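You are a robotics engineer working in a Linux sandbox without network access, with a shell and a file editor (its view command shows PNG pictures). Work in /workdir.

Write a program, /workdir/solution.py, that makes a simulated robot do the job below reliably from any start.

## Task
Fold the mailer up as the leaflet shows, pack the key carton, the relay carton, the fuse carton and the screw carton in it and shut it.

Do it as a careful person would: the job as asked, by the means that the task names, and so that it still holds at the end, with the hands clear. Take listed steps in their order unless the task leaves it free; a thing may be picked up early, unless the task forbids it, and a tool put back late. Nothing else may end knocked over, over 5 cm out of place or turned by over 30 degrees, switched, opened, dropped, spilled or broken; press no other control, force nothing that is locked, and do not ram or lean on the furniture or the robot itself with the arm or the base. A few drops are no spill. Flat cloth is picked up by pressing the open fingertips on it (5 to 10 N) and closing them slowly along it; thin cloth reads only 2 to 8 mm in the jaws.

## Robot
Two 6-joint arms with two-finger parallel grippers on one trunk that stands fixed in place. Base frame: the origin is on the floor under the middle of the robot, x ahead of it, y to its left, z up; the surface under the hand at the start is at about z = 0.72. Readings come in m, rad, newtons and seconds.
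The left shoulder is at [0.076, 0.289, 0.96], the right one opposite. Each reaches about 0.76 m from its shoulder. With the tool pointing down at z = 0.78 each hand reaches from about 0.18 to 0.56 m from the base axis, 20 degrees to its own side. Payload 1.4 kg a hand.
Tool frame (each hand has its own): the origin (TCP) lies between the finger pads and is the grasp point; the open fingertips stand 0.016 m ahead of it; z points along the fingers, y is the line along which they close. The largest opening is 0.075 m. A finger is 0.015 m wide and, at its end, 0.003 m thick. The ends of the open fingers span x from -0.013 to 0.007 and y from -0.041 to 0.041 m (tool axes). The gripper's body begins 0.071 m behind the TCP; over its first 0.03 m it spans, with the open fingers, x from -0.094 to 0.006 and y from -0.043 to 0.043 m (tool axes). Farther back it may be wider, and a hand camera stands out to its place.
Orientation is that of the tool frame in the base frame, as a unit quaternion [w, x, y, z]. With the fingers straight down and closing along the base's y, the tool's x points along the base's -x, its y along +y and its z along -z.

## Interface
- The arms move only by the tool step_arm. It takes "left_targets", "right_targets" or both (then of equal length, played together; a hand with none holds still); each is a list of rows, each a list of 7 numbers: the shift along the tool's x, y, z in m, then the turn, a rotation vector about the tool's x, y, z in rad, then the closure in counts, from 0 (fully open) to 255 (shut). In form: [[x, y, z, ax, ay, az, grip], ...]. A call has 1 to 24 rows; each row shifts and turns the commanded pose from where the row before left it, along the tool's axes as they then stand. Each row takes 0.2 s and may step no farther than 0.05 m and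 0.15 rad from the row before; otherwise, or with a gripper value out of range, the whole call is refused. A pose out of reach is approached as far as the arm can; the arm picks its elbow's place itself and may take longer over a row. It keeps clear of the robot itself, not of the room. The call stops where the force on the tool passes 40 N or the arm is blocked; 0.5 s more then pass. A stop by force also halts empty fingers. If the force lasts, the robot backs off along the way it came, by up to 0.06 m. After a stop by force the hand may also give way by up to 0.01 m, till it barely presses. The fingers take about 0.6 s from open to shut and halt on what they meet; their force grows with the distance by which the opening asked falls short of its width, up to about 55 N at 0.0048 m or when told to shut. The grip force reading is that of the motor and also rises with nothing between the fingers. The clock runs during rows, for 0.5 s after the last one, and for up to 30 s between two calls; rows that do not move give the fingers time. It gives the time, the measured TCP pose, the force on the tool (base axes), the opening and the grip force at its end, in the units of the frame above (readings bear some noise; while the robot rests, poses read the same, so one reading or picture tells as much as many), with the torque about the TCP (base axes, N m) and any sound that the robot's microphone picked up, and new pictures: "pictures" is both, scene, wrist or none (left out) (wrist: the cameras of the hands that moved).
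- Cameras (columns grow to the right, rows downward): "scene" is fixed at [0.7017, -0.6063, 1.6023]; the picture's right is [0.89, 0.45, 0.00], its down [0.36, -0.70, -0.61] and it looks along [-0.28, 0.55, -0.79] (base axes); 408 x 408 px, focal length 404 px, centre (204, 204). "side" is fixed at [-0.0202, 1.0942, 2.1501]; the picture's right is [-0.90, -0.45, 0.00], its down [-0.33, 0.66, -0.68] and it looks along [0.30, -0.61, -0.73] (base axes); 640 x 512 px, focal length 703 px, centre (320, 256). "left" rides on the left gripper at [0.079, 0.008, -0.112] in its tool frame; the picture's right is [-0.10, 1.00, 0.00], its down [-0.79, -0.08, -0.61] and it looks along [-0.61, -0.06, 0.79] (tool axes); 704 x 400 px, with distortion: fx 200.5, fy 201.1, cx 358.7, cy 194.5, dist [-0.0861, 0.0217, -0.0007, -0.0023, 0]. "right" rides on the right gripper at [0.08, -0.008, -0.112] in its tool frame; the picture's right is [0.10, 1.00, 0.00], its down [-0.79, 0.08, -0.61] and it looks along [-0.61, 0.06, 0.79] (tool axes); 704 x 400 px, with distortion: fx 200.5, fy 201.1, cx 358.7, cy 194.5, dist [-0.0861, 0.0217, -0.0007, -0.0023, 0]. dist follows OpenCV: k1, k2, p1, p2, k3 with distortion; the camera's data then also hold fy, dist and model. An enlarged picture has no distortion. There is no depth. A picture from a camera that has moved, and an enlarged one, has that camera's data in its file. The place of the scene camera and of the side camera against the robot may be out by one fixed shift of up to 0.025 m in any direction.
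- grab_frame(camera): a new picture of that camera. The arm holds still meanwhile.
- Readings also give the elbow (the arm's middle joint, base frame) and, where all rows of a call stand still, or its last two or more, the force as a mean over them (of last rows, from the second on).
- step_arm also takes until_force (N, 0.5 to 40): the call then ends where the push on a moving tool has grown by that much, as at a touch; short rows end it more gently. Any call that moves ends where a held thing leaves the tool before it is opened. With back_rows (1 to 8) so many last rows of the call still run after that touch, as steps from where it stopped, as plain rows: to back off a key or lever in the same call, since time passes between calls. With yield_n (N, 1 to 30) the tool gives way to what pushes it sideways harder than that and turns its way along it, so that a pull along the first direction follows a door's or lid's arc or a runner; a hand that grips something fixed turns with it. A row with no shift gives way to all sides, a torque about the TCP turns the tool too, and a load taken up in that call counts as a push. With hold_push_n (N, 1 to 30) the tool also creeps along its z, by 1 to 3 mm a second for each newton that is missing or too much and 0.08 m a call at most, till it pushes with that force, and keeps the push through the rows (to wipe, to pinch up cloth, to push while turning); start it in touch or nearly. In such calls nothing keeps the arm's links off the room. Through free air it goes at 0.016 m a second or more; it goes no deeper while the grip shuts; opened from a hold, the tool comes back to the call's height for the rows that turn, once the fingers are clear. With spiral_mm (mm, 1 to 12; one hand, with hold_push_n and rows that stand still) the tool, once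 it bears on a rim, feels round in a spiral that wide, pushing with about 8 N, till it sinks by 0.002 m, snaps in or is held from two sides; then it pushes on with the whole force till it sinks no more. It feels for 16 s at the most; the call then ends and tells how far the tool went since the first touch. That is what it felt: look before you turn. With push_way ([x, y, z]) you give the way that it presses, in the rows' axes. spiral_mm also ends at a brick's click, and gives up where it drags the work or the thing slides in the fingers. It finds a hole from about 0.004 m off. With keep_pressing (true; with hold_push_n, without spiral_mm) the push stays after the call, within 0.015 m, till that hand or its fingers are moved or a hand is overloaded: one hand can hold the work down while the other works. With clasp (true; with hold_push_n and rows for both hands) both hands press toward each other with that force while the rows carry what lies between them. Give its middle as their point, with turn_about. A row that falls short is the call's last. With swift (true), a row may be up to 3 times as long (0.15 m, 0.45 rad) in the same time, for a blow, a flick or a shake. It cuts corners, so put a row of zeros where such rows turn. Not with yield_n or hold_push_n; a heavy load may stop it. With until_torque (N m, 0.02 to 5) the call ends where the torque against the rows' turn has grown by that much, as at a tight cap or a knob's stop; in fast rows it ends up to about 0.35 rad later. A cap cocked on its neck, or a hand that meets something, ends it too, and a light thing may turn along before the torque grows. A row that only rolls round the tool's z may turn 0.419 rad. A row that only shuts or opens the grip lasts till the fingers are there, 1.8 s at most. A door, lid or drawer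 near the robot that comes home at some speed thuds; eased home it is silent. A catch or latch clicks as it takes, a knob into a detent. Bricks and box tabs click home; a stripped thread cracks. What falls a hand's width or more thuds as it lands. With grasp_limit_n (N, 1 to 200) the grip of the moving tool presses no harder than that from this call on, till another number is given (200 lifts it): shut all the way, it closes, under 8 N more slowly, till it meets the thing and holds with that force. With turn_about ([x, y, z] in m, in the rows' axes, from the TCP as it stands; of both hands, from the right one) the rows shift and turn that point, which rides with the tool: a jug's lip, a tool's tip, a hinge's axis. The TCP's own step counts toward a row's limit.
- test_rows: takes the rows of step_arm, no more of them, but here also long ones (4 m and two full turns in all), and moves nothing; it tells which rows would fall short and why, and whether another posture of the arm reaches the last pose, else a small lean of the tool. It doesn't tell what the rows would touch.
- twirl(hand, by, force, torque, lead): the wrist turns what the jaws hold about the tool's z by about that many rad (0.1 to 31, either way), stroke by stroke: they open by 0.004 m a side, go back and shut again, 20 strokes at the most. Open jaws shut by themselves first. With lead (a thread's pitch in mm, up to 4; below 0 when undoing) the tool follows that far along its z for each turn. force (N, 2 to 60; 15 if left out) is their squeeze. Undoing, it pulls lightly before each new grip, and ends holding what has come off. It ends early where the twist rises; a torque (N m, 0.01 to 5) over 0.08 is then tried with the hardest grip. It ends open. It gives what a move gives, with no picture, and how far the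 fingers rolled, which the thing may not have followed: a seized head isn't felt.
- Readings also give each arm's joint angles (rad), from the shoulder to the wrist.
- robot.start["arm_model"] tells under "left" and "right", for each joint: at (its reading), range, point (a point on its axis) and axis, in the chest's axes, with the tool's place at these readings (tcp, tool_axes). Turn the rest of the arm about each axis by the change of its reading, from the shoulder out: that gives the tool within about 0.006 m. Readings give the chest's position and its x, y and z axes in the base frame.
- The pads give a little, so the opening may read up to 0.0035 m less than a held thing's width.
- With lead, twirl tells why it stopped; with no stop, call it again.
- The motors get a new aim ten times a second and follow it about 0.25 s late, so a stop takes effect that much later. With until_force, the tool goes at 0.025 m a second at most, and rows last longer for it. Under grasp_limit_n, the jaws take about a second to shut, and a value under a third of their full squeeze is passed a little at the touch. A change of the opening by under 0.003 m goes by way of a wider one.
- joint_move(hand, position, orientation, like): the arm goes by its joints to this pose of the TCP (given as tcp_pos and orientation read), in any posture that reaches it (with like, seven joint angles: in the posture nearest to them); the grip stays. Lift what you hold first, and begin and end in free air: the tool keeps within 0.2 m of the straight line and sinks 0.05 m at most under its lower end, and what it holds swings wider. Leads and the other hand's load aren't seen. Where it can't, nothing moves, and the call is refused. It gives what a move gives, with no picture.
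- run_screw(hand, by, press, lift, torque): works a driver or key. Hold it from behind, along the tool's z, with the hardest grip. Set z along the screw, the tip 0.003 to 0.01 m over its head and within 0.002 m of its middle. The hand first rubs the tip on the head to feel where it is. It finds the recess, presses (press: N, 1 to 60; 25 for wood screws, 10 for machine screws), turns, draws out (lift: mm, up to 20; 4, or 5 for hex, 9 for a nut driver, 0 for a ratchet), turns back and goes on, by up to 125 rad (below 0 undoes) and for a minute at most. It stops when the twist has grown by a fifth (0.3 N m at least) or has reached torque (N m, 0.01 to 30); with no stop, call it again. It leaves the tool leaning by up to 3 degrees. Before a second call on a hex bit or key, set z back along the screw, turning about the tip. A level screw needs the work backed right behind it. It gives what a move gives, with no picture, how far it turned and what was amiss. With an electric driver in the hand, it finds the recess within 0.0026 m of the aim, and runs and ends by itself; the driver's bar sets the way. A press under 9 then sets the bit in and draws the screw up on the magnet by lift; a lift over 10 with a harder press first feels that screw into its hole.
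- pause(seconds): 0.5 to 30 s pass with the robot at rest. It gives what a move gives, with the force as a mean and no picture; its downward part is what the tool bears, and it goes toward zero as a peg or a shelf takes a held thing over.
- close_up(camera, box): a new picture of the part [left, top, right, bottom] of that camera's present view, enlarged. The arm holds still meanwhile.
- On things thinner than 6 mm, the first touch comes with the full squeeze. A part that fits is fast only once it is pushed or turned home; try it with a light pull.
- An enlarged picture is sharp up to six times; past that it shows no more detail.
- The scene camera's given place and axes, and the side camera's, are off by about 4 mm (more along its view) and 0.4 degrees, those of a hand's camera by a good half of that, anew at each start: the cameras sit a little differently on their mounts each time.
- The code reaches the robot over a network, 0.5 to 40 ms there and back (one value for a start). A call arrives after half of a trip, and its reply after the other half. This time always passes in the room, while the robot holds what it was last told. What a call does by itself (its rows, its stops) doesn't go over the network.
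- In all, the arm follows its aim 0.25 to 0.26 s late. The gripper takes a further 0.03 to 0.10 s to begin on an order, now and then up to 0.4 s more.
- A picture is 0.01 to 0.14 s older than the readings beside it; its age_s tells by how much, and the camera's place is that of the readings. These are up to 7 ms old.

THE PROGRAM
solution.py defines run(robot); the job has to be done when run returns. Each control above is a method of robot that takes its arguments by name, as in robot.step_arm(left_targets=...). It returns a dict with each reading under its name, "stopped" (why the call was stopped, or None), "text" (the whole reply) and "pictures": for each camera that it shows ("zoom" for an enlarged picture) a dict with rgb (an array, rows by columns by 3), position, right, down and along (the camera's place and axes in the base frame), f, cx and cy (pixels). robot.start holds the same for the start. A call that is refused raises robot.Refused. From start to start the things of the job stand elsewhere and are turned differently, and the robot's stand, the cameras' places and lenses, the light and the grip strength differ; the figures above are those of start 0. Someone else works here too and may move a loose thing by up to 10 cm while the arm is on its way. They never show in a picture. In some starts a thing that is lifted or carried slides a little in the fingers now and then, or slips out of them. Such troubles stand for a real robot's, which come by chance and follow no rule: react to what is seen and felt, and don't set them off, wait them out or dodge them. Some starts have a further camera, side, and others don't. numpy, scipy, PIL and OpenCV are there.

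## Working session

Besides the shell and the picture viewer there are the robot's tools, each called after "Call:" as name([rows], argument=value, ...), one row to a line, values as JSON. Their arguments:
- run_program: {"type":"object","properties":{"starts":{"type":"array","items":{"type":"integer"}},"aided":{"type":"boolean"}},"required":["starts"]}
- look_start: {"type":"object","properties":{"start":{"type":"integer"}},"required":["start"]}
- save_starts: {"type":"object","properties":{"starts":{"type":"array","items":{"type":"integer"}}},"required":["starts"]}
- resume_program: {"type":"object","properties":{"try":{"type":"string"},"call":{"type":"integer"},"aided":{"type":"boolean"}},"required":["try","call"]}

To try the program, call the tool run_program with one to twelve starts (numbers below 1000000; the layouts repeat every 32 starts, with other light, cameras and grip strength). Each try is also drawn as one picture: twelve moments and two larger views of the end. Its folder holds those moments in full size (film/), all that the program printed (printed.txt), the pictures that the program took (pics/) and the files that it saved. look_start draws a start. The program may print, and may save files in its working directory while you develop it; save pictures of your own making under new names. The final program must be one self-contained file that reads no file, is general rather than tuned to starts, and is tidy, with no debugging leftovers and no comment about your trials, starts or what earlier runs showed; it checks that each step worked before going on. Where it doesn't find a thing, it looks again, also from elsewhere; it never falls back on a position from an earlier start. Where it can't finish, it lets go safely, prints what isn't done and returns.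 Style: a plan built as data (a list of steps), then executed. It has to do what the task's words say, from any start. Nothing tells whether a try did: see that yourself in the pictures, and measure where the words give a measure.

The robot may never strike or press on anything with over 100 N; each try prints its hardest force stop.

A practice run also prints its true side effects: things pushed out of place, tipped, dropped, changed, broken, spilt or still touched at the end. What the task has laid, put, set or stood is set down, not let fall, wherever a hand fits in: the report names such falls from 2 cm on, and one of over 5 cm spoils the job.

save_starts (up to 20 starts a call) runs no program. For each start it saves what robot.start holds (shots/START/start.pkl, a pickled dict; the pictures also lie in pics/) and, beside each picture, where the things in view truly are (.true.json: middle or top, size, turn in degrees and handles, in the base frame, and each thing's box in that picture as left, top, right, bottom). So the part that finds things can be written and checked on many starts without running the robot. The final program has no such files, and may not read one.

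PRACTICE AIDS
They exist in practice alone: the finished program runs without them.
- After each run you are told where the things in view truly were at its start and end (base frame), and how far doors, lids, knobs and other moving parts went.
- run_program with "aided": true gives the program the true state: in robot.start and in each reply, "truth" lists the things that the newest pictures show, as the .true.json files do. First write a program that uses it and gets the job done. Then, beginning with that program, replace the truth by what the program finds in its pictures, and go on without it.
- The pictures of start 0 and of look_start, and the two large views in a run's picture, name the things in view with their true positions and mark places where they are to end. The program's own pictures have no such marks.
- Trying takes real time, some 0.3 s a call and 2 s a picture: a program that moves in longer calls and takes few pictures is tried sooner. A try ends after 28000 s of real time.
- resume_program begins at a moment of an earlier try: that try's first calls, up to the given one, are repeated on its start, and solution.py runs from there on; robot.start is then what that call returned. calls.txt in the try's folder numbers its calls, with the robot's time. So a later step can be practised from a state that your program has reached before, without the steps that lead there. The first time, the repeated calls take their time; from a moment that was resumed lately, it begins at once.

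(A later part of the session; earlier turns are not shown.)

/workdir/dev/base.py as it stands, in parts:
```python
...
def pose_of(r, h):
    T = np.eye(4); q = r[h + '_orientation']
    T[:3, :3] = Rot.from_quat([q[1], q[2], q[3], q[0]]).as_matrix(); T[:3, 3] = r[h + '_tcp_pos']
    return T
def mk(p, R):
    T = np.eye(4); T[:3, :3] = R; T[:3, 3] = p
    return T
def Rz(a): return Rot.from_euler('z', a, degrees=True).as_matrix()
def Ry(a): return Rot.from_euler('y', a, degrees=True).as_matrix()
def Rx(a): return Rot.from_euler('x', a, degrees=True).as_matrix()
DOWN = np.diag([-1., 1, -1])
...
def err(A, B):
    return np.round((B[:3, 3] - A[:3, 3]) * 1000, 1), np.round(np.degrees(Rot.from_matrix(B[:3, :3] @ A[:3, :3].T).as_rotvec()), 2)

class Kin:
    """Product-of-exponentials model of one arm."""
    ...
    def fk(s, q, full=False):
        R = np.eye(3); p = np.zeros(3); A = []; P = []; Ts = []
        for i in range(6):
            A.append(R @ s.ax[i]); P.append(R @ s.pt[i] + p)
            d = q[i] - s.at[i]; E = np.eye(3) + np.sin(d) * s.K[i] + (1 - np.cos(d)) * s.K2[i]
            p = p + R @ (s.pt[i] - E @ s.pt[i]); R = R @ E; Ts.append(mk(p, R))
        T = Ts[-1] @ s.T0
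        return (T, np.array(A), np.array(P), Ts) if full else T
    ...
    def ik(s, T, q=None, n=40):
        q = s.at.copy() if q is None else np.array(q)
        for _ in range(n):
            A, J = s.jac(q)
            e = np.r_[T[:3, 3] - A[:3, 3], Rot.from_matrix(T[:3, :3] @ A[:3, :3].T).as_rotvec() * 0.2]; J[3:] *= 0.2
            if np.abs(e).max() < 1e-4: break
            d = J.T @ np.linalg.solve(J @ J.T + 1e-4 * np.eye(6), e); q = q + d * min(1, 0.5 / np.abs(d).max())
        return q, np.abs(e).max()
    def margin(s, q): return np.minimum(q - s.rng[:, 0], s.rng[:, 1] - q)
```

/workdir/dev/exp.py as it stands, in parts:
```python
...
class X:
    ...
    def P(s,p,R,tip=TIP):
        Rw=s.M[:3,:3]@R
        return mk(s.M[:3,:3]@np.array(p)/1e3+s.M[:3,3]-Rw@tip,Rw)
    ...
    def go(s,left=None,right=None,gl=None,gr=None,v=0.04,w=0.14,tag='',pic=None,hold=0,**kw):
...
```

View /workdir/v/a.png

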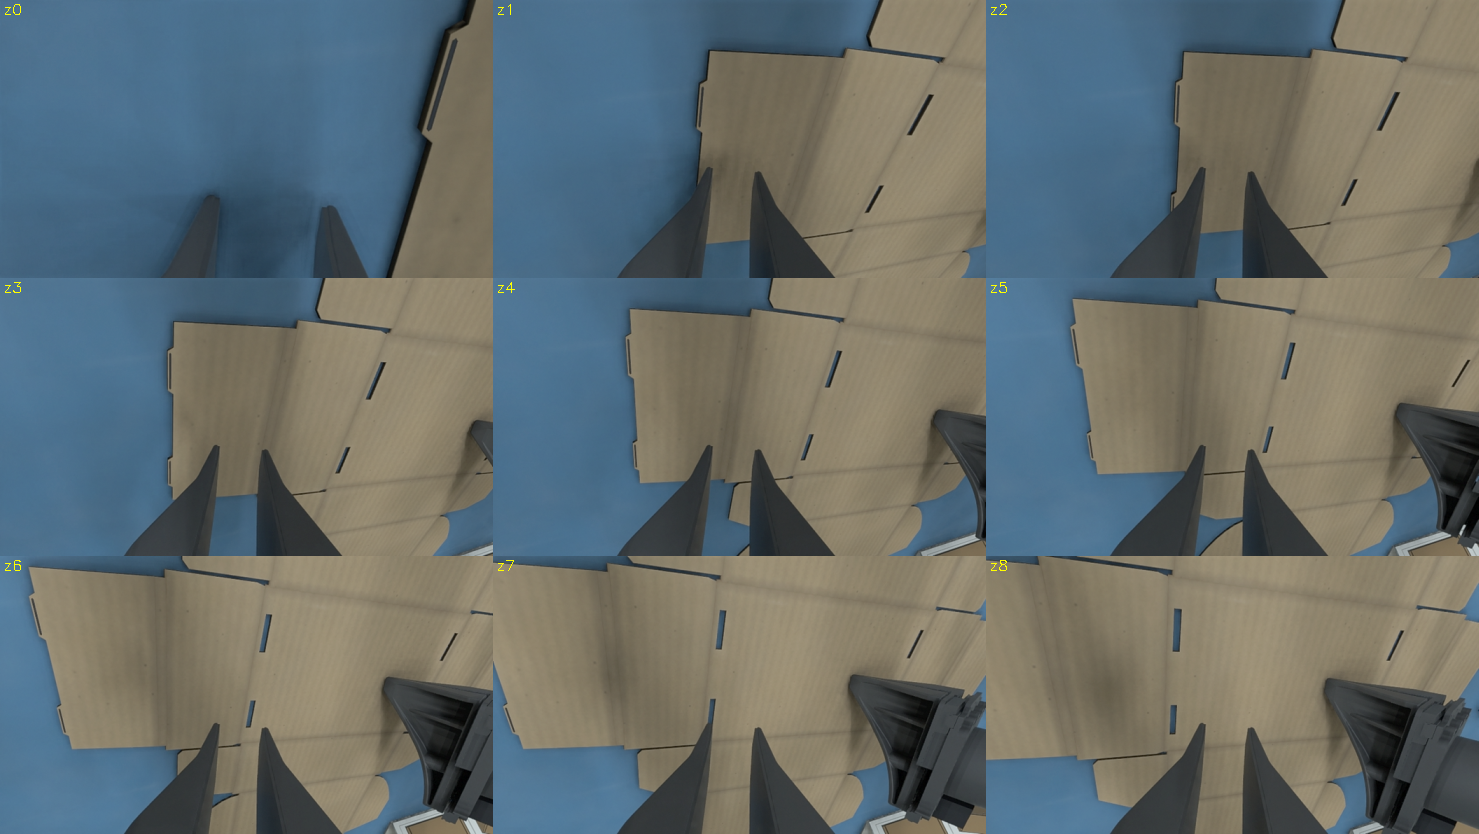

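```bash
cd /workdir; cat > solution.py <<'E'
import sys; sys.path.insert(0,'/workdir/dev')
from exp import *
def run(robot):
    x=X(robot); rng=np.random.default_rng(1); shots=[]
    for h,sg,o in (('left',1,'right'),('right',-1,'left')):
        x.go(**{o:mk([0.33,-sg*0.36,0.97],DOWN)},gl=255,gr=255)
        for i in range(14):
            while True:
                p=[rng.uniform(.32,.46),sg*rng.uniform(-.03,.2),rng.uniform(.78,.86)]
                R=Rx(-sg*rng.uniform(-10,40))@Ry(rng.uniform(-25,10))@Rz(-sg*rng.uniform(-30,80))@DOWN
                q,e=x.K[h].ik(mk(p,R))
                if e<1e-3 and x.K[h].margin(q).min()>.1 and q[2]>.6: break
            r=x.go(**{h:mk(p,R)},hold=2,pic='wrist',v=0.03,w=0.1)
            shots.append((h,r))
            r=x.go(**{h:mk(p+rng.uniform(-.012,.012,3),R)},hold=2,v=0.005)
    pickle.dump(shots,open('shots.pkl','wb'))
    sys.stdout.flush()
    for i in range(45): print()
E
```

```text
(no output)
```

Call:
run_program(starts=[27,10], aided=true)

```text
start 27: the program ran to its end; ended at 123 s after 58 calls; force stops 0; side effects: none; picture: runs/010_start27/film.png
truly, at the start (base frame, m): mailer middle [0.419, -0.052, 0.721], turned -100.0 degrees; key carton middle [0.485, 0.297, 0.728], turned 101.0 degrees; mailer inside top [0.423, -0.053, 0.723], turned -100.0 degrees; relay carton middle [0.398, 0.259, 0.73], turned 90.0 degrees; fuse carton middle [0.338, -0.397, 0.728], turned -48.0 degrees; screw carton middle [0.555, -0.352, 0.728], turned -123.0 degrees; mailer right outer wall middle [0.395, -0.185, 0.721], turned to 0.0 degrees (shut 90.0, open 0.0); mailer right front ear middle [0.306, -0.161, 0.721], turned to -0.0 degrees (shut 90.0, open 0.0); mailer right wall top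 middle [0.389, -0.219, 0.721], turned to 0.0 degrees (shut 90.0, open 0.0); mailer right inner wall middle [0.383, -0.253, 0.721], turned to 0.0 degrees (shut 90.0, open 0.0); mailer right back ear middle [0.487, -0.194, 0.721], turned to 0.0 degrees (shut 90.0, open 0.0); mailer front wall middle [0.327, -0.036, 0.721], turned to 0.0 degrees (shut 90.0, open 0.0); mailer back wall middle [0.511, -0.068, 0.721], turned to -0.0 degrees (shut 90.0, open 0.0); mailer right lid wing middle [0.581, -0.198, 0.721], turned to 0.0 degrees (shut 90.0, open 0.0); display circuit board middle [0.363, 0.619, 0.738], turned -91.0 degrees; hold-down bar middle [0.48, 0.463, 0.735], turned -90.0 degrees
truly, at the end (base frame, m): mailer middle [0.419, -0.052, 0.721], turned -100.0 degrees; key carton middle [0.485, 0.297, 0.728], turned 101.0 degrees; mailer inside top [0.423, -0.053, 0.723], turned -100.0 degrees; relay carton middle [0.398, 0.259, 0.73], turned 90.0 degrees; fuse carton middle [0.338, -0.397, 0.728], turned -48.0 degrees; screw carton middle [0.555, -0.352, 0.728], turned -123.0 degrees; mailer front wall middle [0.327, -0.036, 0.721], turned to 0.0 degrees (shut 90.0, open 0.0); mailer back wall middle [0.511, -0.068, 0.721], turned to -0.0 degrees (shut 90.0, open 0.0); mailer left outer wall middle [0.442, 0.081, 0.721], turned to 0.0 degrees (shut 90.0, open 0.0); mailer left front ear middle [0.351, 0.089, 0.721], turned to -0.0 degrees (shut 90.0, open 0.0); mailer left wall top middle [0.449, 0.115, 0.721], turned to 0.0 degrees (shut 90.0, open 0.0); mailer left back ear middle [0.531, 0.057, 0.721], turned to 0.0 degrees (shut 90.0, open 0.0); mailer right outer wall middle [0.395, -0.185, 0.721], turned to 0.0 degrees (shut 90.0, open 0.0); mailer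 right front ear middle [0.306, -0.161, 0.721], turned to -0.0 degrees (shut 90.0, open 0.0); mailer right back ear middle [0.487, -0.194, 0.721], turned to 0.0 degrees (shut 90.0, open 0.0); mailer left inner wall middle [0.455, 0.149, 0.721], turned to 0.0 degrees (shut 90.0, open 0.0)
truly, parts that move: mailer right outer wall turns from 90 (shut) to 0 (open) degrees: 0 at the start, 0 to 0 on the way, 0 at the end; mailer right front ear turns from 90 (shut) to 0 (open) degrees: -0 at the start, -0 to -0 on the way, -0 at the end; mailer right wall top turns from 90 (shut) to 0 (open) degrees: 0 at the start, 0 to 0 on the way, 0 at the end; mailer right inner wall turns from 90 (shut) to 0 (open) degrees: 0 at the start, 0 to 0 on the way, 0 at the end; mailer right back ear turns from 90 (shut) to 0 (open) degrees: 0 at the start, 0 to 0 on the way, 0 at the end; mailer front wall turns from 90 (shut) to 0 (open) degrees: 0 at the start, 0 to 0 on the way, 0 at the end; mailer back wall turns from 90 (shut) to 0 (open) degrees: -0 at the start, -0 to -0 on the way, -0 at the end; mailer right lid wing turns from 90 (shut) to 0 (open) degrees: 0 at the start, 0 to 0 on the way, 0 at the end
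] e[-1, 0, -4] F[0, 1, 0]   M[0, 0, 1],-100,0
 t=41.9 L tip[-174, -96, 58] e[-2, 0, -4] F[-1, 1, 0] 
 t=44.6 L tip[-65, -6, 80] e[0, 1, 2] F[-2, -1, 1]   M[0, 0, 1],-100,0
 t=46.2 L tip[-68, -18, 67] e[-1, -2, -7] F[1, 2, 0] 
 t=49.1 L tip[-160, -26, 78] e[0, -3, -4] F[1, -1, 0]   M[0, 0, 1],-100,0
 t=50.4 L tip[-160, -25, 77] e[1, 2, 1] F[0, 1, 0] 
 t=52.9 L tip[-83, 34, 70] e[1, 1, 4] F[-2, -4, 1]   M[0, 0, 1],-100,0
 t=54.4 L tip[-76, 40, 66] e[0, 2, 3] F[-1, -2, 0] 
 t=56.5 L tip[-157, -67, 77] e[1, 1, -5] F[0, 1, 0]   M[0, 0, 1],-100,0
 t=57.6 L tip[-157, -72, 74] e[-1, -1, -5] F[1, 2, -1] 
 t=59.8 L tip[-388, -157, 228] e[3, -1, -6] F[-1, -1, -1] R tip[318, -32, 232] e[0, -1, -2] F[0, 0, -1] 
 t=63.3 R tip[-21, -87, 70] e[4, -4, 2] F[1, -1, 1]   M[0, 0, 1],-100,0
 t=64.8 R tip[-34, -75, 78] e[-1, -3, 3] F[1, -2, 0] 
 t=67.9 R tip[47, 21, 114] e[0, 0, -5] F[0, 1, 0]   M[0, 0, 1],-100,0
 t=69.4 R tip[53, 21, 109] e[0, -1, -1] F[-1, 1, -1] 
 t=70.9 R tip[95, -7, 65] e[0, 0, -4] F[0, 1, 0]   M[0, 0, 1],-100,0
 t=72.4 R tip[95, 3, 66] e[1, -1, 1] F[0, -1, 1] 
 t=74.6 R tip[-58, 15, 108] e[-1, -1, 4] F[3, -2, 0]   M[0, 0, 1],-100,0
 t=76.1 R tip[-59, 21, 119] e[-4, -3, 4] F[1, -2, -1] 
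 t=79.8 R tip[74, 3, 82] e[0, -2, -5] F[-1, 1, 0]   M[0, 0, 1],-100,0
 t=81.5 R tip[65, -4, 86] e[2, 0, -7] F[0, -1, -1] 
 t=86.0 R tip[72, -35, 71] e[1, -2, -4] F[-1, 0, 1]   M[0, 0, 1],-100,0
 t=87.5 R tip[63, -37, 71] e[3, -3, 1] F[1, 1, 0] 
 t=89.8 R tip[7, 18, 71] e[-2, 1, 5] F[-1, -1, 2]   M[0, 0, 1],-100,0
 t=91.6 R tip[13, 28, 76] e[0, -1, 1] F[0, -1, 1] 
 t=94.1 R tip[101, 4, 97] e[-2, -2, 3] F[0, -2, 0]   M[0, 0, 1],-100,0
 t=95.2 R tip[103, 5, 97] e[-4, 0, 3] F[0, -2, 0] 
 t=98.5 R tip[-21, -84, 92] e[0, 0, 3] F[2, -1, 0]   M[0, 0, 1],-100,0
 t=100.0 R tip[-28, -77, 95] e[-1, 0, 3] F[1, -1, -1] 
 t=102.0 R tip[102, -38, 68] e[-5, 2, 4] F[-1, 0, 0]   M[0, 0, 1],-100,0
 t=103.3 R tip[103, -36, 68] e[-2, -2, 2] F[2, -1, 0] 
 t=106.2 R tip[-29, -96, 97] e[1, -1, -4] F[-2, 1, -1]   M[0, 0, 1],-100,0
 t=107.7 R tip[-30, -103, 91] e[-1, 0, -2] F[-1, 1, 0] 
 t=111.4 R tip[-20, 4, 61] e[-3, -3, 4] F[2, -1, 0]   M[0, 0, 1],-100,0
 t=112.9 R tip[-18, 3, 64] e[-1, -5, -3] F[0, 0, 0] 
 t=115.8 R tip[86, 51, 103] e[0, 0, 3] F[2, -2, 0]   M[0, 0, 1],-100,0
 t=117.4 R tip[90, 41, 89] e[-1, -1, -1] F[0, 0, 0] 
 t=121.5 R tip[-23, -14, 62] e[1, -2, -6] F[-1, 1, -1]   M[0, 0, 1],-100,0
 t=123.0 R tip[-27, -11, 60] e[0, -3, 4] F[1, 0, 0]

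start 10: the program ran to its end; ended at 124 s after 58 calls; force stops 0; side effects: none; picture: runs/010_start10/film.png
truly, at the start (base frame, m): mailer middle [0.415, -0.019, 0.721], turned -94.0 degrees; key carton middle [0.373, 0.353, 0.728], turned -39.0 degrees; mailer inside top [0.419, -0.019, 0.723], turned -94.0 degrees; relay carton middle [0.602, 0.263, 0.73], turned -55.0 degrees; fuse carton middle [0.545, -0.371, 0.728], turned -46.0 degrees; screw carton middle [0.38, -0.424, 0.728], turned -112.0 degrees; mailer right wall top middle [0.404, -0.189, 0.721], turned to 0.0 degrees (shut 90.0, open 0.0); mailer right front ear middle [0.315, -0.14, 0.721], turned to -0.0 degrees (shut 90.0, open 0.0); mailer right inner wall middle [0.402, -0.223, 0.721], turned to 0.0 degrees (shut 90.0, open 0.0); mailer right outer wall middle [0.406, -0.154, 0.721], turned to 0.0 degrees (shut 90.0, open 0.0); mailer left front ear middle [0.331, 0.114, 0.721], turned to -0.0 degrees (shut 90.0, open 0.0); mailer right back ear middle [0.498, -0.152, 0.721], turned to 0.0 degrees (shut 90.0, open 0.0); mailer front wall middle [0.322, -0.013, 0.721], turned to 0.0 degrees (shut 90.0, open 0.0); mailer left outer wall middle [0.423, 0.116, 0.721], turned to 0.0 degrees (shut 90.0, open 0.0); mailer left wall top middle [0.425, 0.151, 0.721], turned to 0.0 degrees (shut 90.0, open 0.0); mailer back wall middle [0.508, -0.025, 0.721], turned to -0.0 degrees (shut 90.0, open 0.0)
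truly, at the end (base frame, m): mailer middle [0.415, -0.019, 0.721], turned -94.0 degrees; key carton middle [0.373, 0.353, 0.728], turned -39.0 degrees; mailer inside top [0.419, -0.019, 0.723], turned -94.0 degrees; relay carton middle [0.602, 0.263, 0.73], turned -55.0 degrees; fuse carton middle [0.545, -0.371, 0.728], turned -46.0 degrees; screw carton middle [0.38, -0.424, 0.728], turned -112.0 degrees; mailer front wall middle [0.322, -0.013, 0.721], turned to 0.0 degrees (shut 90.0, open 0.0); mailer back wall middle [0.508, -0.025, 0.721], turned to -0.0 degrees (shut 90.0, open 0.0); mailer right outer wall middle [0.406, -0.154, 0.721], turned to 0.0 degrees (shut 90.0, open 0.0); mailer right front ear middle [0.315, -0.14, 0.721], turned to -0.0 degrees (shut 90.0, open 0.0); mailer right back ear middle [0.498, -0.152, 0.721], turned to 0.0 degrees (shut 90.0, open 0.0); mailer right wall top middle [0.404, -0.189, 0.721], turned to 0.0 degrees (shut 90.0, open 0.0); mailer left outer wall middle [0.423, 0.116, 0.721], turned to 0.0 degrees (shut 90.0, open 0.0); mailer left front ear middle [0.331, 0.114, 0.721], turned to -0.0 degrees (shut 90.0, open 0.0); mailer left back ear middle [0.514, 0.102, 0.721], turned to 0.0 degrees (shut 90.0, open 0.0); mailer right inner wall middle [0.402, -0.223, 0.721], turned to 0.0 degrees (shut 90.0, open 0.0)
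truly, parts that move: mailer right wall top turns from 90 (shut) to 0 (open) degrees: 0 at the start, 0 to 0 on the way, 0 at the end; mailer right front ear turns from 90 (shut) to 0 (open) degrees: -0 at the start, -0 to -0 on the way, -0 at the end; mailer right inner wall turns from 90 (shut) to 0 (open) degrees: 0 at the start, 0 to 0 on the way, 0 at the end; mailer right outer wall turns from 90 (shut) to 0 (open) degrees: 0 at the start, 0 to 0 on the way, 0 at the end; mailer left front ear turns from 90 (shut) to 0 (open) degrees: -0 at the start, -0 to -0 on the way, -0 at the end; mailer right back ear turns from 90 (shut) to 0 (open) degrees: 0 at the start, 0 to 0 on the way, 0 at the end; mailer front wall turns from 90 (shut) to 0 (open) degrees: 0 at the start, 0 to 0 on the way, 0 at the end; mailer left outer wall turns from 90 (shut) to 0 (open) degrees: 0 at the start, 0 to 0 on the way, 0 at the end
1, 0] 
 t=40.5 L tip[-151, -64, 64] e[1, 0, -2] F[1, 0, -1]   M[0, 0, 1],-94,0
 t=41.8 L tip[-148, -72, 59] e[0, 0, -2] F[0, 0, 0] 
 t=44.5 L tip[-33, 7, 80] e[-1, 0, 3] F[-2, -4, 0]   M[0, 0, 1],-94,0
 t=46.1 L tip[-38, -5, 68] e[-3, -2, -7] F[2, 2, 0] 
 t=49.0 L tip[-128, -2, 79] e[1, -2, -3] F[0, 0, 1]   M[0, 0, 1],-94,0
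 t=50.4 L tip[-129, -4, 75] e[1, 0, 0] F[0, 2, 1] 
 t=52.9 L tip[-45, 48, 69] e[2, 1, 4] F[-2, -3, 1]   M[0, 0, 1],-94,0
 t=54.5 L tip[-39, 54, 67] e[0, 1, 4] F[-2, -2, 0] 
 t=56.6 L tip[-128, -47, 78] e[3, -3, -4] F[1, 0, 0]   M[0, 0, 1],-94,0
 t=57.8 L tip[-129, -49, 76] e[1, -1, -3] F[0, 2, -1] 
 t=59.9 L tip[-370, -108, 228] e[2, 0, -6] F[1, -1, -1] R tip[344, -56, 228] e[-2, 2, -6] F[0, 0, 0] 
 t=63.4 R tip[-2, -74, 72] e[-2, 0, 4] F[0, -1, 0]   M[0, 0, 1],-94,0
 t=65.0 R tip[-10, -64, 79] e[-2, -2, 4] F[1, -1, 1] 
 t=68.1 R tip[83, 21, 111] e[1, 0, -7] F[-1, 1, -1]   M[0, 0, 1],-94,0
 t=69.7 R tip[87, 24, 109] e[-1, 2, -1] F[0, 2, 0] 
 t=71.2 R tip[126, -11, 64] e[0, 0, -5] F[-2, 1, 0]   M[0, 0, 1],-94,0
 t=72.8 R tip[126, 1, 66] e[-1, 1, 1] F[0, -2, 0] 
 t=74.9 R tip[-23, 29, 110] e[-1, 1, 7] F[1, -2, -1]   M[0, 0, 1],-94,0
 t=76.5 R tip[-23, 34, 120] e[-3, -2, 5] F[2, -2, 0] 
 t=80.2 R tip[107, 2, 82] e[1, -2, -4] F[-1, 1, 1]   M[0, 0, 1],-94,0
 t=81.9 R tip[96, -5, 86] e[1, -1, -7] F[-1, 1, -1] 
 t=86.5 R tip[101, -35, 71] e[1, -2, -4] F[0, 1, -1]   M[0, 0, 1],-94,0
 t=88.0 R tip[92, -36, 72] e[3, -2, 2] F[2, -1, 0] 
 t=90.4 R tip[43, 24, 70] e[-1, 2, 4] F[-1, -1, 1]   M[0, 0, 1],-94,0
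 t=92.1 R tip[49, 34, 75] e[0, -1, 1] F[0, -2, 1] 
 t=94.7 R tip[133, -1, 98] e[-2, -3, 4] F[0, -1, 0]   M[0, 0, 1],-94,0
 t=95.8 R tip[136, 0, 98] e[-3, 0, 4] F[1, 1, 1] 
 t=99.1 R tip[6, -73, 93] e[3, 2, 3] F[1, -1, 0]   M[0, 0, 1],-94,0
 t=100.7 R tip[-2, -65, 94] e[1, 2, 2] F[1, -2, 0] 
 t=102.6 R tip[130, -42, 69] e[-4, 3, 5] F[0, -1, 1]   M[0, 0, 1],-94,0
 t=104.0 R tip[131, -40, 68] e[-3, -1, 2] F[0, -2, 0] 
 t=107.1 R tip[-7, -86, 96] e[1, -1, -5] F[-2, 3, 0]   M[0, 0, 1],-94,0
 t=108.7 R tip[-7, -93, 89] e[0, 0, -3] F[-1, 1, -1] 
 t=112.4 R tip[15, 14, 60] e[-1, -1, 3] F[1, -2, 0]   M[0, 0, 1],-94,0
 t=114.0 R tip[17, 12, 64] e[0, -3, -3] F[1, -1, 0] 
 t=116.9 R tip[125, 48, 103] e[1, 0, 3] F[0, -2, 0]   M[0, 0, 1],-94,0
 t=118.5 R tip[128, 39, 89] e[0, 0, 0] F[-1, 0, -1] 
 t=122.6 R tip[9, -5, 61] e[1, -2, -6] F[-1, 1, -1]   M[0, 0, 1],-94,0
 t=124.1 R tip[5, -1, 61] e[0, -2, 5] F[1, -2, 1]
```

```bash
cd /workdir; cat > dev/fric.py <<'E'
import sys,glob; sys.path.insert(0,'/workdir/dev')
from exp import *
st=pickle.load(open('/workdir/shots/0/start.pkl','rb')); K={h:Kin(st,h) for h in('left','right')}
for f in sys.argv[1:]:
  data=pickle.load(open(f,'rb'))
  for h in K:
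    D=[];S=[];prev=None;fe=[]
    for cmd,r in data:
        q0=np.array(r[h+'_joint angles'])[[0,1,3,4,5,6]]; fe.append(np.r_[err(K[h].fk(q0),pose_of(r,h))])
        q,_=K[h].ik(pose_of(r,h),q0); qc,_=K[h].ik(cmd[h],q)
        if prev is not None: D.append(qc-q); S.append(q-prev)
        prev=q
    D=np.array(D);S=np.array(S)
    print(f[5:16],h,'fk err',np.abs(fe).max(0))
    for j in range(6):
        p=D[S[:,j]>.006,j]*1e3; n=D[S[:,j]<-.006,j]*1e3
        print(f'   j{j} +{p.mean():6.1f} sd {p.std():4.1f} ({len(p)})  -{n.mean():6.1f} sd {n.std():4.1f} ({len(n)})  max {np.abs(D[:,j]).max()*1e3:.0f}')
E
python3 dev/fric.py runs/01[01]*/data.pkl
```

```text
010_start10 left fk err [0.8  0.6  0.5  0.12 0.16 0.18]
   j0 +   4.5 sd  2.7 (9)  -  -5.6 sd  3.4 (12)  max 12
   j1 +  11.1 sd  5.5 (14)  -  -8.9 sd 12.0 (7)  max 21
   j2 +   3.1 sd  8.1 (10)  -  -6.2 sd  7.0 (18)  max 15
   j3 +   2.1 sd  3.5 (15)  -  -4.0 sd  7.1 (10)  max 13
   j4 +   7.7 sd  3.1 (9)  -  -7.3 sd  2.6 (6)  max 13
   j5 +   4.9 sd  3.4 (12)  -  -9.1 sd  3.8 (8)  max 16
010_start10 right fk err [0.6  0.6  0.5  0.17 0.16 0.14]
   j0 +   3.0 sd  3.3 (8)  -  -3.5 sd  2.1 (14)  max 11
   j1 +  15.1 sd  5.6 (13)  - -15.1 sd  3.8 (6)  max 24
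   j2 +   4.7 sd  7.1 (12)  - -12.5 sd  6.7 (12)  max 20
   j3 +  10.1 sd  6.2 (13)  -  -4.6 sd  5.8 (13)  max 20
   j4 +   6.9 sd  2.4 (8)  -  -8.8 sd  3.3 (7)  max 14
   j5 +   4.7 sd  3.1 (8)  -  -5.9 sd  2.8 (10)  max 13
010_start27 left fk err [1.   0.6  0.7  0.11 0.19 0.15]
   j0 +   5.3 sd  1.5 (10)  -  -2.5 sd  2.3 (11)  max 8
   j1 +  10.1 sd  3.5 (14)  - -12.3 sd 11.5 (7)  max 25
   j2 +   8.7 sd  8.2 (10)  -  -6.6 sd  7.1 (18)  max 22
   j3 +   4.1 sd  6.9 (15)  -  -5.1 sd  6.6 (10)  max 15
   j4 +   9.3 sd  2.9 (9)  -  -8.7 sd  2.5 (6)  max 13
   j5 +   3.7 sd  3.0 (13)  -  -7.4 sd  3.6 (7)  max 14
010_start27 right fk err [0.9  0.7  0.6  0.13 0.19 0.16]
   j0 +   2.1 sd  1.9 (8)  -  -4.5 sd  1.5 (13)  max 8
   j1 +  17.7 sd  3.7 (13)  - -14.1 sd  1.1 (6)  max 25
   j2 +   0.4 sd  6.0 (12)  - -17.3 sd  5.7 (12)  max 29
   j3 +  13.1 sd  5.5 (13)  -  -2.4 sd  5.9 (13)  max 21
   j4 +   8.2 sd  2.3 (8)  -  -8.3 sd  2.1 (7)  max 13
   j5 +   4.1 sd  3.2 (8)  -  -9.5 sd  2.5 (11)  max 16
```

```bash
cd /workdir; cat > dev/model.py <<'E'
from base import *
THICK = 0.0028
def _mirror(poly): return [(-x, y) for x, y in poly][::-1]
def _sym(half): return half + _mirror(half)
EAR = [(100, 64.3), (153, 64.3), (157, 68.3), (157, 106), (133, 119.3), (100, 121.7)]
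WING = [(92.4, 126.7), (106, 130.4), (119, 138.8), (131, 154), (145.4, 176.5), (145.4, 218), (92.4, 236.6)]
# name: parent, a point of the crease, its direction, outline (mm, flat blank, anticlockwise)
PANELS = {
    'floor': (None, None, None, _sym([(103.2, -61.5), (103.2, 61.5)])),
    'front': ('floor', (0, -61.5), (-1, 0), _sym([(0, -114), (7, -117), (10, -124), (100, -124), (100, -61.5)])[1:]),
    'back': ('floor', (0, 61.5), (1, 0), _sym([(100, 61.5), (100, 124.4)])),
    'lid': ('back', (0, 124.4), (1, 0), _sym([(92.4, 124.4), (92.4, 244.1)])),
    'tuck': ('lid', (0, 244.1), (1, 0), _sym([(87.3, 244.1), (87.3, 278), (84.5, 288), (77, 296.5), (65, 300)])),
}
for _n, _p, _x, _poly in (('ear_f', 'front', 100, [(x, -y) for x, y in EAR][::-1]), ('ear_b', 'back', 100, EAR), ('wing', 'lid', 92.4, WING),
                          ('outer', 'floor', 103.2, [(103.2, -62.7), (166.4, -62.7), (166.4, 62.7), (103.2, 62.7)]),
                          ('top', 'outer', 166.4, [(166.4, -58.7), (173.2, -58.4), (173.2, 58.4), (166.4, 58.7)]),
                          ('inner', 'top', 173.2, [(173.2, -58.4), (233.4, -55.7), (233.4, 55.7), (173.2, 58.4)])):
    for _s, _t in ((1, '_r'), (-1, '_l')):
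        PANELS[_n + _t] = (_p + _t if _p in ('outer', 'top') else _p, (_s * _x, 0), (0, -_s), _poly if _s > 0 else _mirror(_poly))
SLOTS = [[(sx * 96.5 + dx, sy * 31.8 + dy) for dx, dy in ((-2.1, -12.7), (-2.1, 12.7), (2.1, 12.7), (2.1, -12.7))] for sx in (1, -1) for sy in (1, -1)]

def panel_frames(ang):
    """Pose of every panel's flat coordinates in the floor's frame, for crease angles in degrees."""
    out = {}
    for n, (par, p, d, _) in PANELS.items():
        if par is None:
            out[n] = np.eye(4); continue
        a = np.radians(ang.get(n, 0.)); K = np.array([[0, 0, d[1]], [0, 0, -d[0]], [-d[1], d[0], 0]])
        R = np.eye(3) + np.sin(a) * K + (1 - np.cos(a)) * K @ K; c = np.array([p[0] / 1e3, p[1] / 1e3, THICK / 2])
        out[n] = out[par] @ mk(c - R @ c, R)
    return out

def _on_crease(name, m):
    for n, (par, p, d, poly) in PANELS.items():
        if par is not None and name in (n, par):
            k = 0 if d[1] else 1; span = [v[1 - k] for v in poly if abs(v[k] - p[k]) < .01]
            if abs(m[k] - p[k]) < .01 and min(span) - .1 <= m[1 - k] <= max(span) + .1: return True
    return False

def _edge_samples(step=4.):
    rows = []
    for i, (n, (_, _, _, poly)) in enumerate(PANELS.items()):
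        for loop in [poly] + (SLOTS if n == 'floor' else []):
            for a, b in zip(np.array(loop, float), np.roll(np.array(loop, float), -1, 0)):
                L = np.linalg.norm(b - a); k = int(L / step)
                for t in (np.arange(k) + .5) / max(k, 1):
                    m = a + (b - a) * t
                    if n.startswith('inner') and abs(m[0]) > 233 and 19 < abs(m[1]) < 44: m = m * [236.3 / 233.4, 1]
                    rows.append([i, *m / 1e3, *(b - a) / L, _on_crease(n, m)])
    return np.array(rows)
EDGES = _edge_samples(); NAMES = list(PANELS)

def cam_pose(c):
    return mk(c['position'], Rot.from_matrix(np.column_stack([c['right'], c['down'], c['along']])).as_matrix())
def project(c, P):
    """Pixel (array index) of points given in the camera's frame."""
    z = np.maximum(P[..., 2], 1e-3); x = P[..., 0] / z; y = P[..., 1] / z
    if c.get('dist') is not None:
        k1, k2, p1, p2, _ = c['dist']; r = np.minimum(x * x + y * y, 9.); s = 1 + k1 * r + k2 * r * r
        x, y = x * s + 2 * p1 * x * y + p2 * (r + 2 * x * x), y * s + p1 * (r + 2 * y * y) + 2 * p2 * x * y
    return np.stack([x * c['f'] + c['cx'] - PIX, y * c.get('fy', c['f']) + c['cy'] - PIX], -1)
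PIX = 0.5
def xf(T, P): return P @ T[:3, :3].T + T[:3, 3]
def inv(T): return mk(-T[:3, :3].T @ T[:3, 3], T[:3, :3].T)
def twist(v): return mk(v[:3], Rot.from_rotvec(v[3:6]).as_matrix())
def sample(img, u):
    s = u.shape[:-1]; u = u.reshape(-1, 2).astype(np.float32); n = len(u); u = np.vstack([u, np.zeros((-n % 256, 2), np.float32)]).reshape(-1, 256, 2)
    v = cv2.remap(img, u, None, cv2.INTER_LINEAR, borderMode=cv2.BORDER_REPLICATE)
    return v.reshape(-1, *img.shape[2:])[:n].reshape(*s, *img.shape[2:])
E
cat > dev/pnp0.py <<'E'
import sys; sys.path.insert(0,'/workdir/dev')
from exp import *
from model import *
import model
def flatfit(c,CM,draw=None):
    img=c['rgb'].astype(np.float32); img=cv2.GaussianBlur(img,(0,0),.6); H,W=img.shape[:2]
    E=EDGES[EDGES[:,5]==0]; P=np.c_[E[:,1:3],np.full(len(E),THICK)]; D=np.c_[E[:,3:5],np.zeros(len(E))]
    for rad in (30,20,14,10,6,4,3,2,2):
        Pc=xf(CM,P); u=project(c,Pc); t=project(c,xf(CM,P+D*1e-4))-u; t/=np.linalg.norm(t,axis=1)[:,None]+1e-12; n=np.c_[-t[:,1],t[:,0]]
        s=np.arange(-rad-3,rad+3.01,.5); v=sample(img,u[:,None]+n[:,None]*s[None,:,None])
        ch=(v[...,0]-v[...,2])/(v.sum(-1)+30)
        g=v[:,4:-8,0]-v[:,8:-4,0]; ok=(ch[:,2:-10]>.08)&((ch[:,12:]<-.05)|(rad<5)&(v[:,9:-3,0]<.6*v[:,2:-10,0]))
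        g2=g*ok*np.exp(-.5*(s[6:-6]/rad/1.2)**2); k=g2.argmax(1); i=np.arange(len(k)); good=(g2[i,k]>15)&(k>0)&(k<g.shape[1]-1)&(Pc[:,2]>.03)&(u>4).all(1)&(u[:,0]<W-5)&(u[:,1]<H-5)
        k=np.clip(k,1,g.shape[1]-2); a,b,d=g[i,k-1],g[i,k],g[i,k+1]; off=s[6:-6][k]+.5*np.clip(.5*(a-d)/(a-2*b+d-1e-6),-1,1)
        tgt=(u*n).sum(1)+off
        for it in range(4):
            f=lambda T:(project(c,xf(T,P[good]))*n[good]).sum(1)-tgt[good]
            r=f(CM); J=np.stack([(f(twist(e*1e-5)@CM)-r)/1e-5 for e in np.eye(6)],1); w=1/(1+(r/max(.5,rad/3))**2)
            CM=twist(-np.linalg.solve(J.T@(J*w[:,None])+np.eye(6)*1e2,J.T@(w*r)))@CM
    if draw:
        im=cv2.resize(c['rgb'],None,fx=2,fy=2,interpolation=cv2.INTER_CUBIC)
        for p,gd in zip(project(c,xf(CM,P)),good): cv2.circle(im,tuple(np.round((p+.5)*2-.5).astype(int).tolist()),1,(0,255,0) if gd else (255,0,0),-1)
        cv2.imwrite(draw,im[:,:,::-1])
    return CM,good.sum(),np.median(np.abs(r))
if __name__=='__main__':
  st=pickle.load(open('/workdir/shots/0/start.pkl','rb')); K={h:Kin(st,h) for h in('left','right')}
  out=[]
  for run,M in (('010_start27',mk([.419,-.052,.72],Rz(-100))),('010_start10',mk([.415,-.019,.72],Rz(-94)))):
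    for k,(h,r) in enumerate(pickle.load(open(f'/workdir/runs/{run}/shots.pkl','rb'))):
        c=r['pictures'][h]; C=cam_pose(c); CM,n,e=flatfit(c,inv(C)@M,'/workdir/v/a.png' if k==3 else None)
        T=pose_of(r,h); Tt=M@inv(CM)@inv(C)@T; d=inv(T)@Tt
        print(run[-2:],h[0],n,round(e,2),*err(T,Tt),'tool',np.round(d[:3,3]*1e3,1),np.round(Rot.from_matrix(d[:3,:3]).as_rotvec(degrees=True),1))
        out.append((run,h,np.array(r[h+'_joint angles'])[[0,1,3,4,5,6]],T,Tt,inv(T)@C))
  pickle.dump(out,open('/workdir/dev/cal.pkl','wb'))
E
python3 dev/pnp0.py
```

```text
27 l 322 0.13 [ 1.4 -0.7 -5.5] [ 2.36 -1.26 -1.14] tool [0.7 2.7 5. ] [-1.9  0.2  2.2]
27 l 312 0.15 [ 1.8  2.9 -5.7] [ 1.59 -0.94 -2.22] tool [-1.8  3.7  5.3] [-1.7 -0.6  2.3]
27 l 329 0.11 [ 5.3  1.3 -5.2] [ 1.65 -1.42 -2.  ] tool [0.6 4.9 5.8] [-1.5  1.   2.3]
27 l 371 0.12 [ 3.4  1.7 -6.3] [ 2.37 -1.5  -1.73] tool [1.1 3.4 6.4] [-1.8  0.2  2.8]
27 l 268 0.11 [ 4.7  0.8 -4.8] [ 1.44 -1.22 -2.43] tool [-1.7  4.2  5.1] [-1.9  0.5  2.4]
27 l 332 0.13 [ 4.2 -0.  -5.7] [ 1.45 -1.16 -2.66] tool [-3.3  3.   5.5] [-2.   0.2  2.5]
27 l 354 0.16 [ 2.6  1.1 -9.6] [ 1.86 -2.03 -1.56] tool [-1.   6.9  7.3] [-2.3 -0.1  2.2]
27 l 298 0.14 [ 2.4 -0.8 -4.2] [ 1.58 -0.81 -2.4 ] tool [-1.8  1.5  4.3] [-1.4  0.9  2.5]
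27 l 347 0.14 [ 5.8  0.2 -5. ] [ 1.27 -0.98 -2.26] tool [-2.4  5.1  5.2] [-1.6  0.7  2.1]
27 l 329 0.11 [ 3.  -0.3 -3.6] [ 2.43 -1.59 -1.06] tool [0.7 2.1 4.2] [-1.5  1.   2.5]
27 l 378 0.15 [ 4.4  3.8 -4.5] [ 2.25 -0.53 -1.91] tool [-1.9  3.7  6. ] [-1.8 -0.3  2.3]
27 l 384 0.16 [ 1.5 -2.5 -6.2] [ 1.85 -1.77 -1.59] tool [0.5 1.7 6.7] [-1.4  1.2  2.4]
27 l 363 0.14 [ 5.1  2.2 -4.1] [ 2.15 -0.74 -1.92] tool [-0.7  4.   5.5] [-1.7  0.7  2.4]
27 l 325 0.12 [ 1.8 -0.6 -6.7] [ 1.65 -1.48 -2.18] tool [-0.4  2.8  6.4] [-1.7  0.9  2.4]
27 r 320 0.08 [ 4.1  0.1 -3.2] [-0.9   0.1   3.14] tool [-2.6 -2.   4.1] [-0.1  0.4 -3.2]
27 r 345 0.1 [ 2.3  2.2 -3.1] [-0.43 -1.01  3.14] tool [-1.5  1.3  4. ] [ 0.1  0.3 -3.3]
27 r 324 0.15 [ 2.7  3.  -2.6] [-0.26 -1.29  2.95] tool [-1.9  1.9  4. ] [-0.   0.2 -3.2]
27 r 323 0.15 [ 3.8 -0.7 -3.7] [-0.73  0.35  3.13] tool [-3.  -0.5  4.4] [ 0.1  0.4 -3.2]
27 r 360 0.15 [ 1.4  3.6 -3.5] [-0.55  0.22  3.38] tool [-3.4  0.3  4. ] [-0.5  0.1 -3.4]
27 r 364 0.18 [ 2.4  1.  -2.6] [-0.48 -0.31  3.41] tool [-1.5  1.5  3. ] [ 0.2  0.1 -3.5]
27 r 312 0.11 [ 2.9  2.4 -1.7] [-1.45 -1.38  2.68] tool [-1.6  0.9  3.7] [ 0.   0.4 -3.3]
27 r 339 0.16 [ 2.9  1.8 -2.5] [ 0.18 -0.44  3.38] tool [-2.   2.5  2.7] [-0.1  0.1 -3.4]
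27 r 326 0.11 [ 4.   0.4 -3.7] [-0.07 -0.27  3.02] tool [-3.2 -2.6  3.5] [ 0.   0.3 -3. ]
27 r 329 0.08 [ 3.8  3.4 -3.5] [0.79 0.18 3.19] tool [-5.5  1.2  2.7] [-0.3 -0.3 -3.3]
27 r 228 0.04 [ 3.1  0.6 -3.9] [-1.27 -0.42  3.1 ] tool [ 0.1 -1.8  4.7] [-0.5  0.4 -3.3]
27 r 330 0.13 [ 2.7  0.3 -2.9] [-1.11  0.73  3.34] tool [-1.5  0.9  3.6] [-0.   0.3 -3.6]
27 r 325 0.09 [ 3.1  3.1 -3. ] [ 0.55 -1.78  2.74] tool [-2.7  2.5  3.8] [-0.2  0.  -3.3]
27 r 271 0.07 [ 3.6 -0.  -4.4] [-1.26  0.33  3.07] tool [-0.9 -1.6  5.3] [-0.4  0.4 -3.3]
10 l 350 0.14 [ 0.5  2.8 -3.9] [ 1.26  1.01 -1.38] tool [1.1 4.5 1.5] [-0.6  1.9  0.8]
10 l 312 0.19 [2.3 7.5 0.1] [ 1.35  0.77 -1.54] tool [-1.8  7.6 -1.1] [-1.3  1.   1.4]
10 l 375 0.13 [ 6.9  9.6 -0.5] [ 2.33  0.54 -1.44] tool [7.9 8.9 0.8] [0.1 2.2 1.7]
10 l 362 0.14 [ 2.1  9.6 -4.4] [ 2.51  0.52 -1.53] tool [5.5 8.9 2.3] [-0.9  1.9  2.1]
10 l 301 0.13 [7.8 7.8 1.4] [ 1.91  0.54 -1.48] tool [ 3.5 10.6 -0.2] [-0.5  1.8  1.6]
10 l 357 0.14 [4.8 6.2 1.1] [ 1.68  0.7  -1.91] tool [ 1.1  7.7 -1.1] [-0.8  1.7  1.8]
10 l 347 0.17 [ 3.   9.8 -6.1] [ 2.02  0.34 -1.27] tool [ 1.5 11.8 -0.4] [-1.6  1.7  0.7]
10 l 309 0.13 [3.7 4.7 0.9] [ 1.56  1.29 -1.76] tool [ 2.1  5.7 -0.9] [0.4 1.9 1.8]
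10 l 365 0.17 [6.5 6.4 1.1] [ 1.77  0.91 -1.5 ] tool [ 4.   8.3 -0. ] [0.1 1.9 1.7]
10 l 394 0.14 [ 3.5  6.9 -5.3] [ 2.12  0.86 -1.22] tool [6.2 6.7 2.3] [0.3 2.2 1.4]
10 l 372 0.16 [ 2.1  9.2 -0.1] [ 2.21  0.92 -1.45] tool [1.  9.1 2. ] [-1.4  1.1  2.1]
10 l 397 0.15 [ 3.   5.2 -4.1] [ 1.65  0.85 -1.53] tool [4.1 6.  0.8] [0.5 2.2 0.9]
10 l 368 0.17 [4.  8.4 0.3] [ 2.3   1.08 -1.38] tool [4.6 7.9 1.6] [-0.3  2.   2.1]
10 l 356 0.14 [ 3.3  6.4 -2.4] [ 1.7   0.79 -1.78] tool [ 3.1  6.9 -0.1] [-0.2  2.2  1.3]
10 r 335 0.15 [  6.2 -15.4  -3.2] [-3.09  2.09  2.66] tool [  3.9 -16.2   3. ] [ 0.7  3.3 -3.1]
10 r 349 0.15 [-2.1 -5.9 -4.1] [-0.9   1.72  2.75] tool [-0.5 -7.4  1.1] [ 1.6  2.3 -1.9]
10 r 313 0.13 [-1.9 -3.8 -2.7] [-0.43  1.48  2.56] tool [ 0.8 -4.9  0.4] [ 0.9  2.4 -1.6]
10 r 346 0.17 [  2.9 -13.6  -2.7] [-2.34  2.78  2.71] tool [ -3.2 -13.4   3.1] [ 1.9  2.7 -3.1]
10 r 346 0.14 [ 2.9 -8.4 -2.9] [-2.06  2.54  2.79] tool [ 7.6 -4.8  2.7] [-2.2  2.3 -2.9]
10 r 367 0.16 [-2.6 -8.  -2.6] [-1.22  2.42  2.93] tool [-1.4 -8.6  1.1] [ 2.1  2.1 -2.7]
10 r 320 0.15 [ 0.6 -7.8 -8. ] [-2.42  1.28  2.36] tool [  1.  -11.    2.1] [ 1.5  2.5 -2.1]
10 r 337 0.15 [-1.8 -5.2  0.1] [-0.08  2.24  2.86] tool [-0.6 -5.4 -0.8] [ 1.3  2.3 -2.5]
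10 r 339 0.14 [  6.6 -13.4  -1.7] [-1.96  1.85  2.52] tool [  2.7 -14.8  -0.9] [ 0.3  3.  -2.1]
10 r 316 0.11 [ 3.6 -7.3  2.2] [-0.49  2.66  2.59] tool [ 0.7 -8.2 -2. ] [-0.4  2.5 -2.7]
10 r 284 0.13 [  8.7 -14.3  -6.7] [-3.82  1.26  2.52] tool [ 13.  -11.7   4.7] [-1.1  3.4 -3.1]
10 r 351 0.15 [  1.1 -12.9  -2.5] [-2.79  3.12  2.77] tool [ -1.5 -12.4   4.1] [ 2.   2.5 -3.9]
10 r 338 0.14 [ 0.2 -3.3  0.5] [0.67 0.91 2.25] tool [-1.1 -2.3 -2.2] [ 0.5  2.  -1.5]
10 r 312 0.15 [  6.1 -14.5  -4.2] [-3.37  2.41  2.48] tool [  8.6 -12.9   5.1] [-0.5  3.5 -3.3]
```

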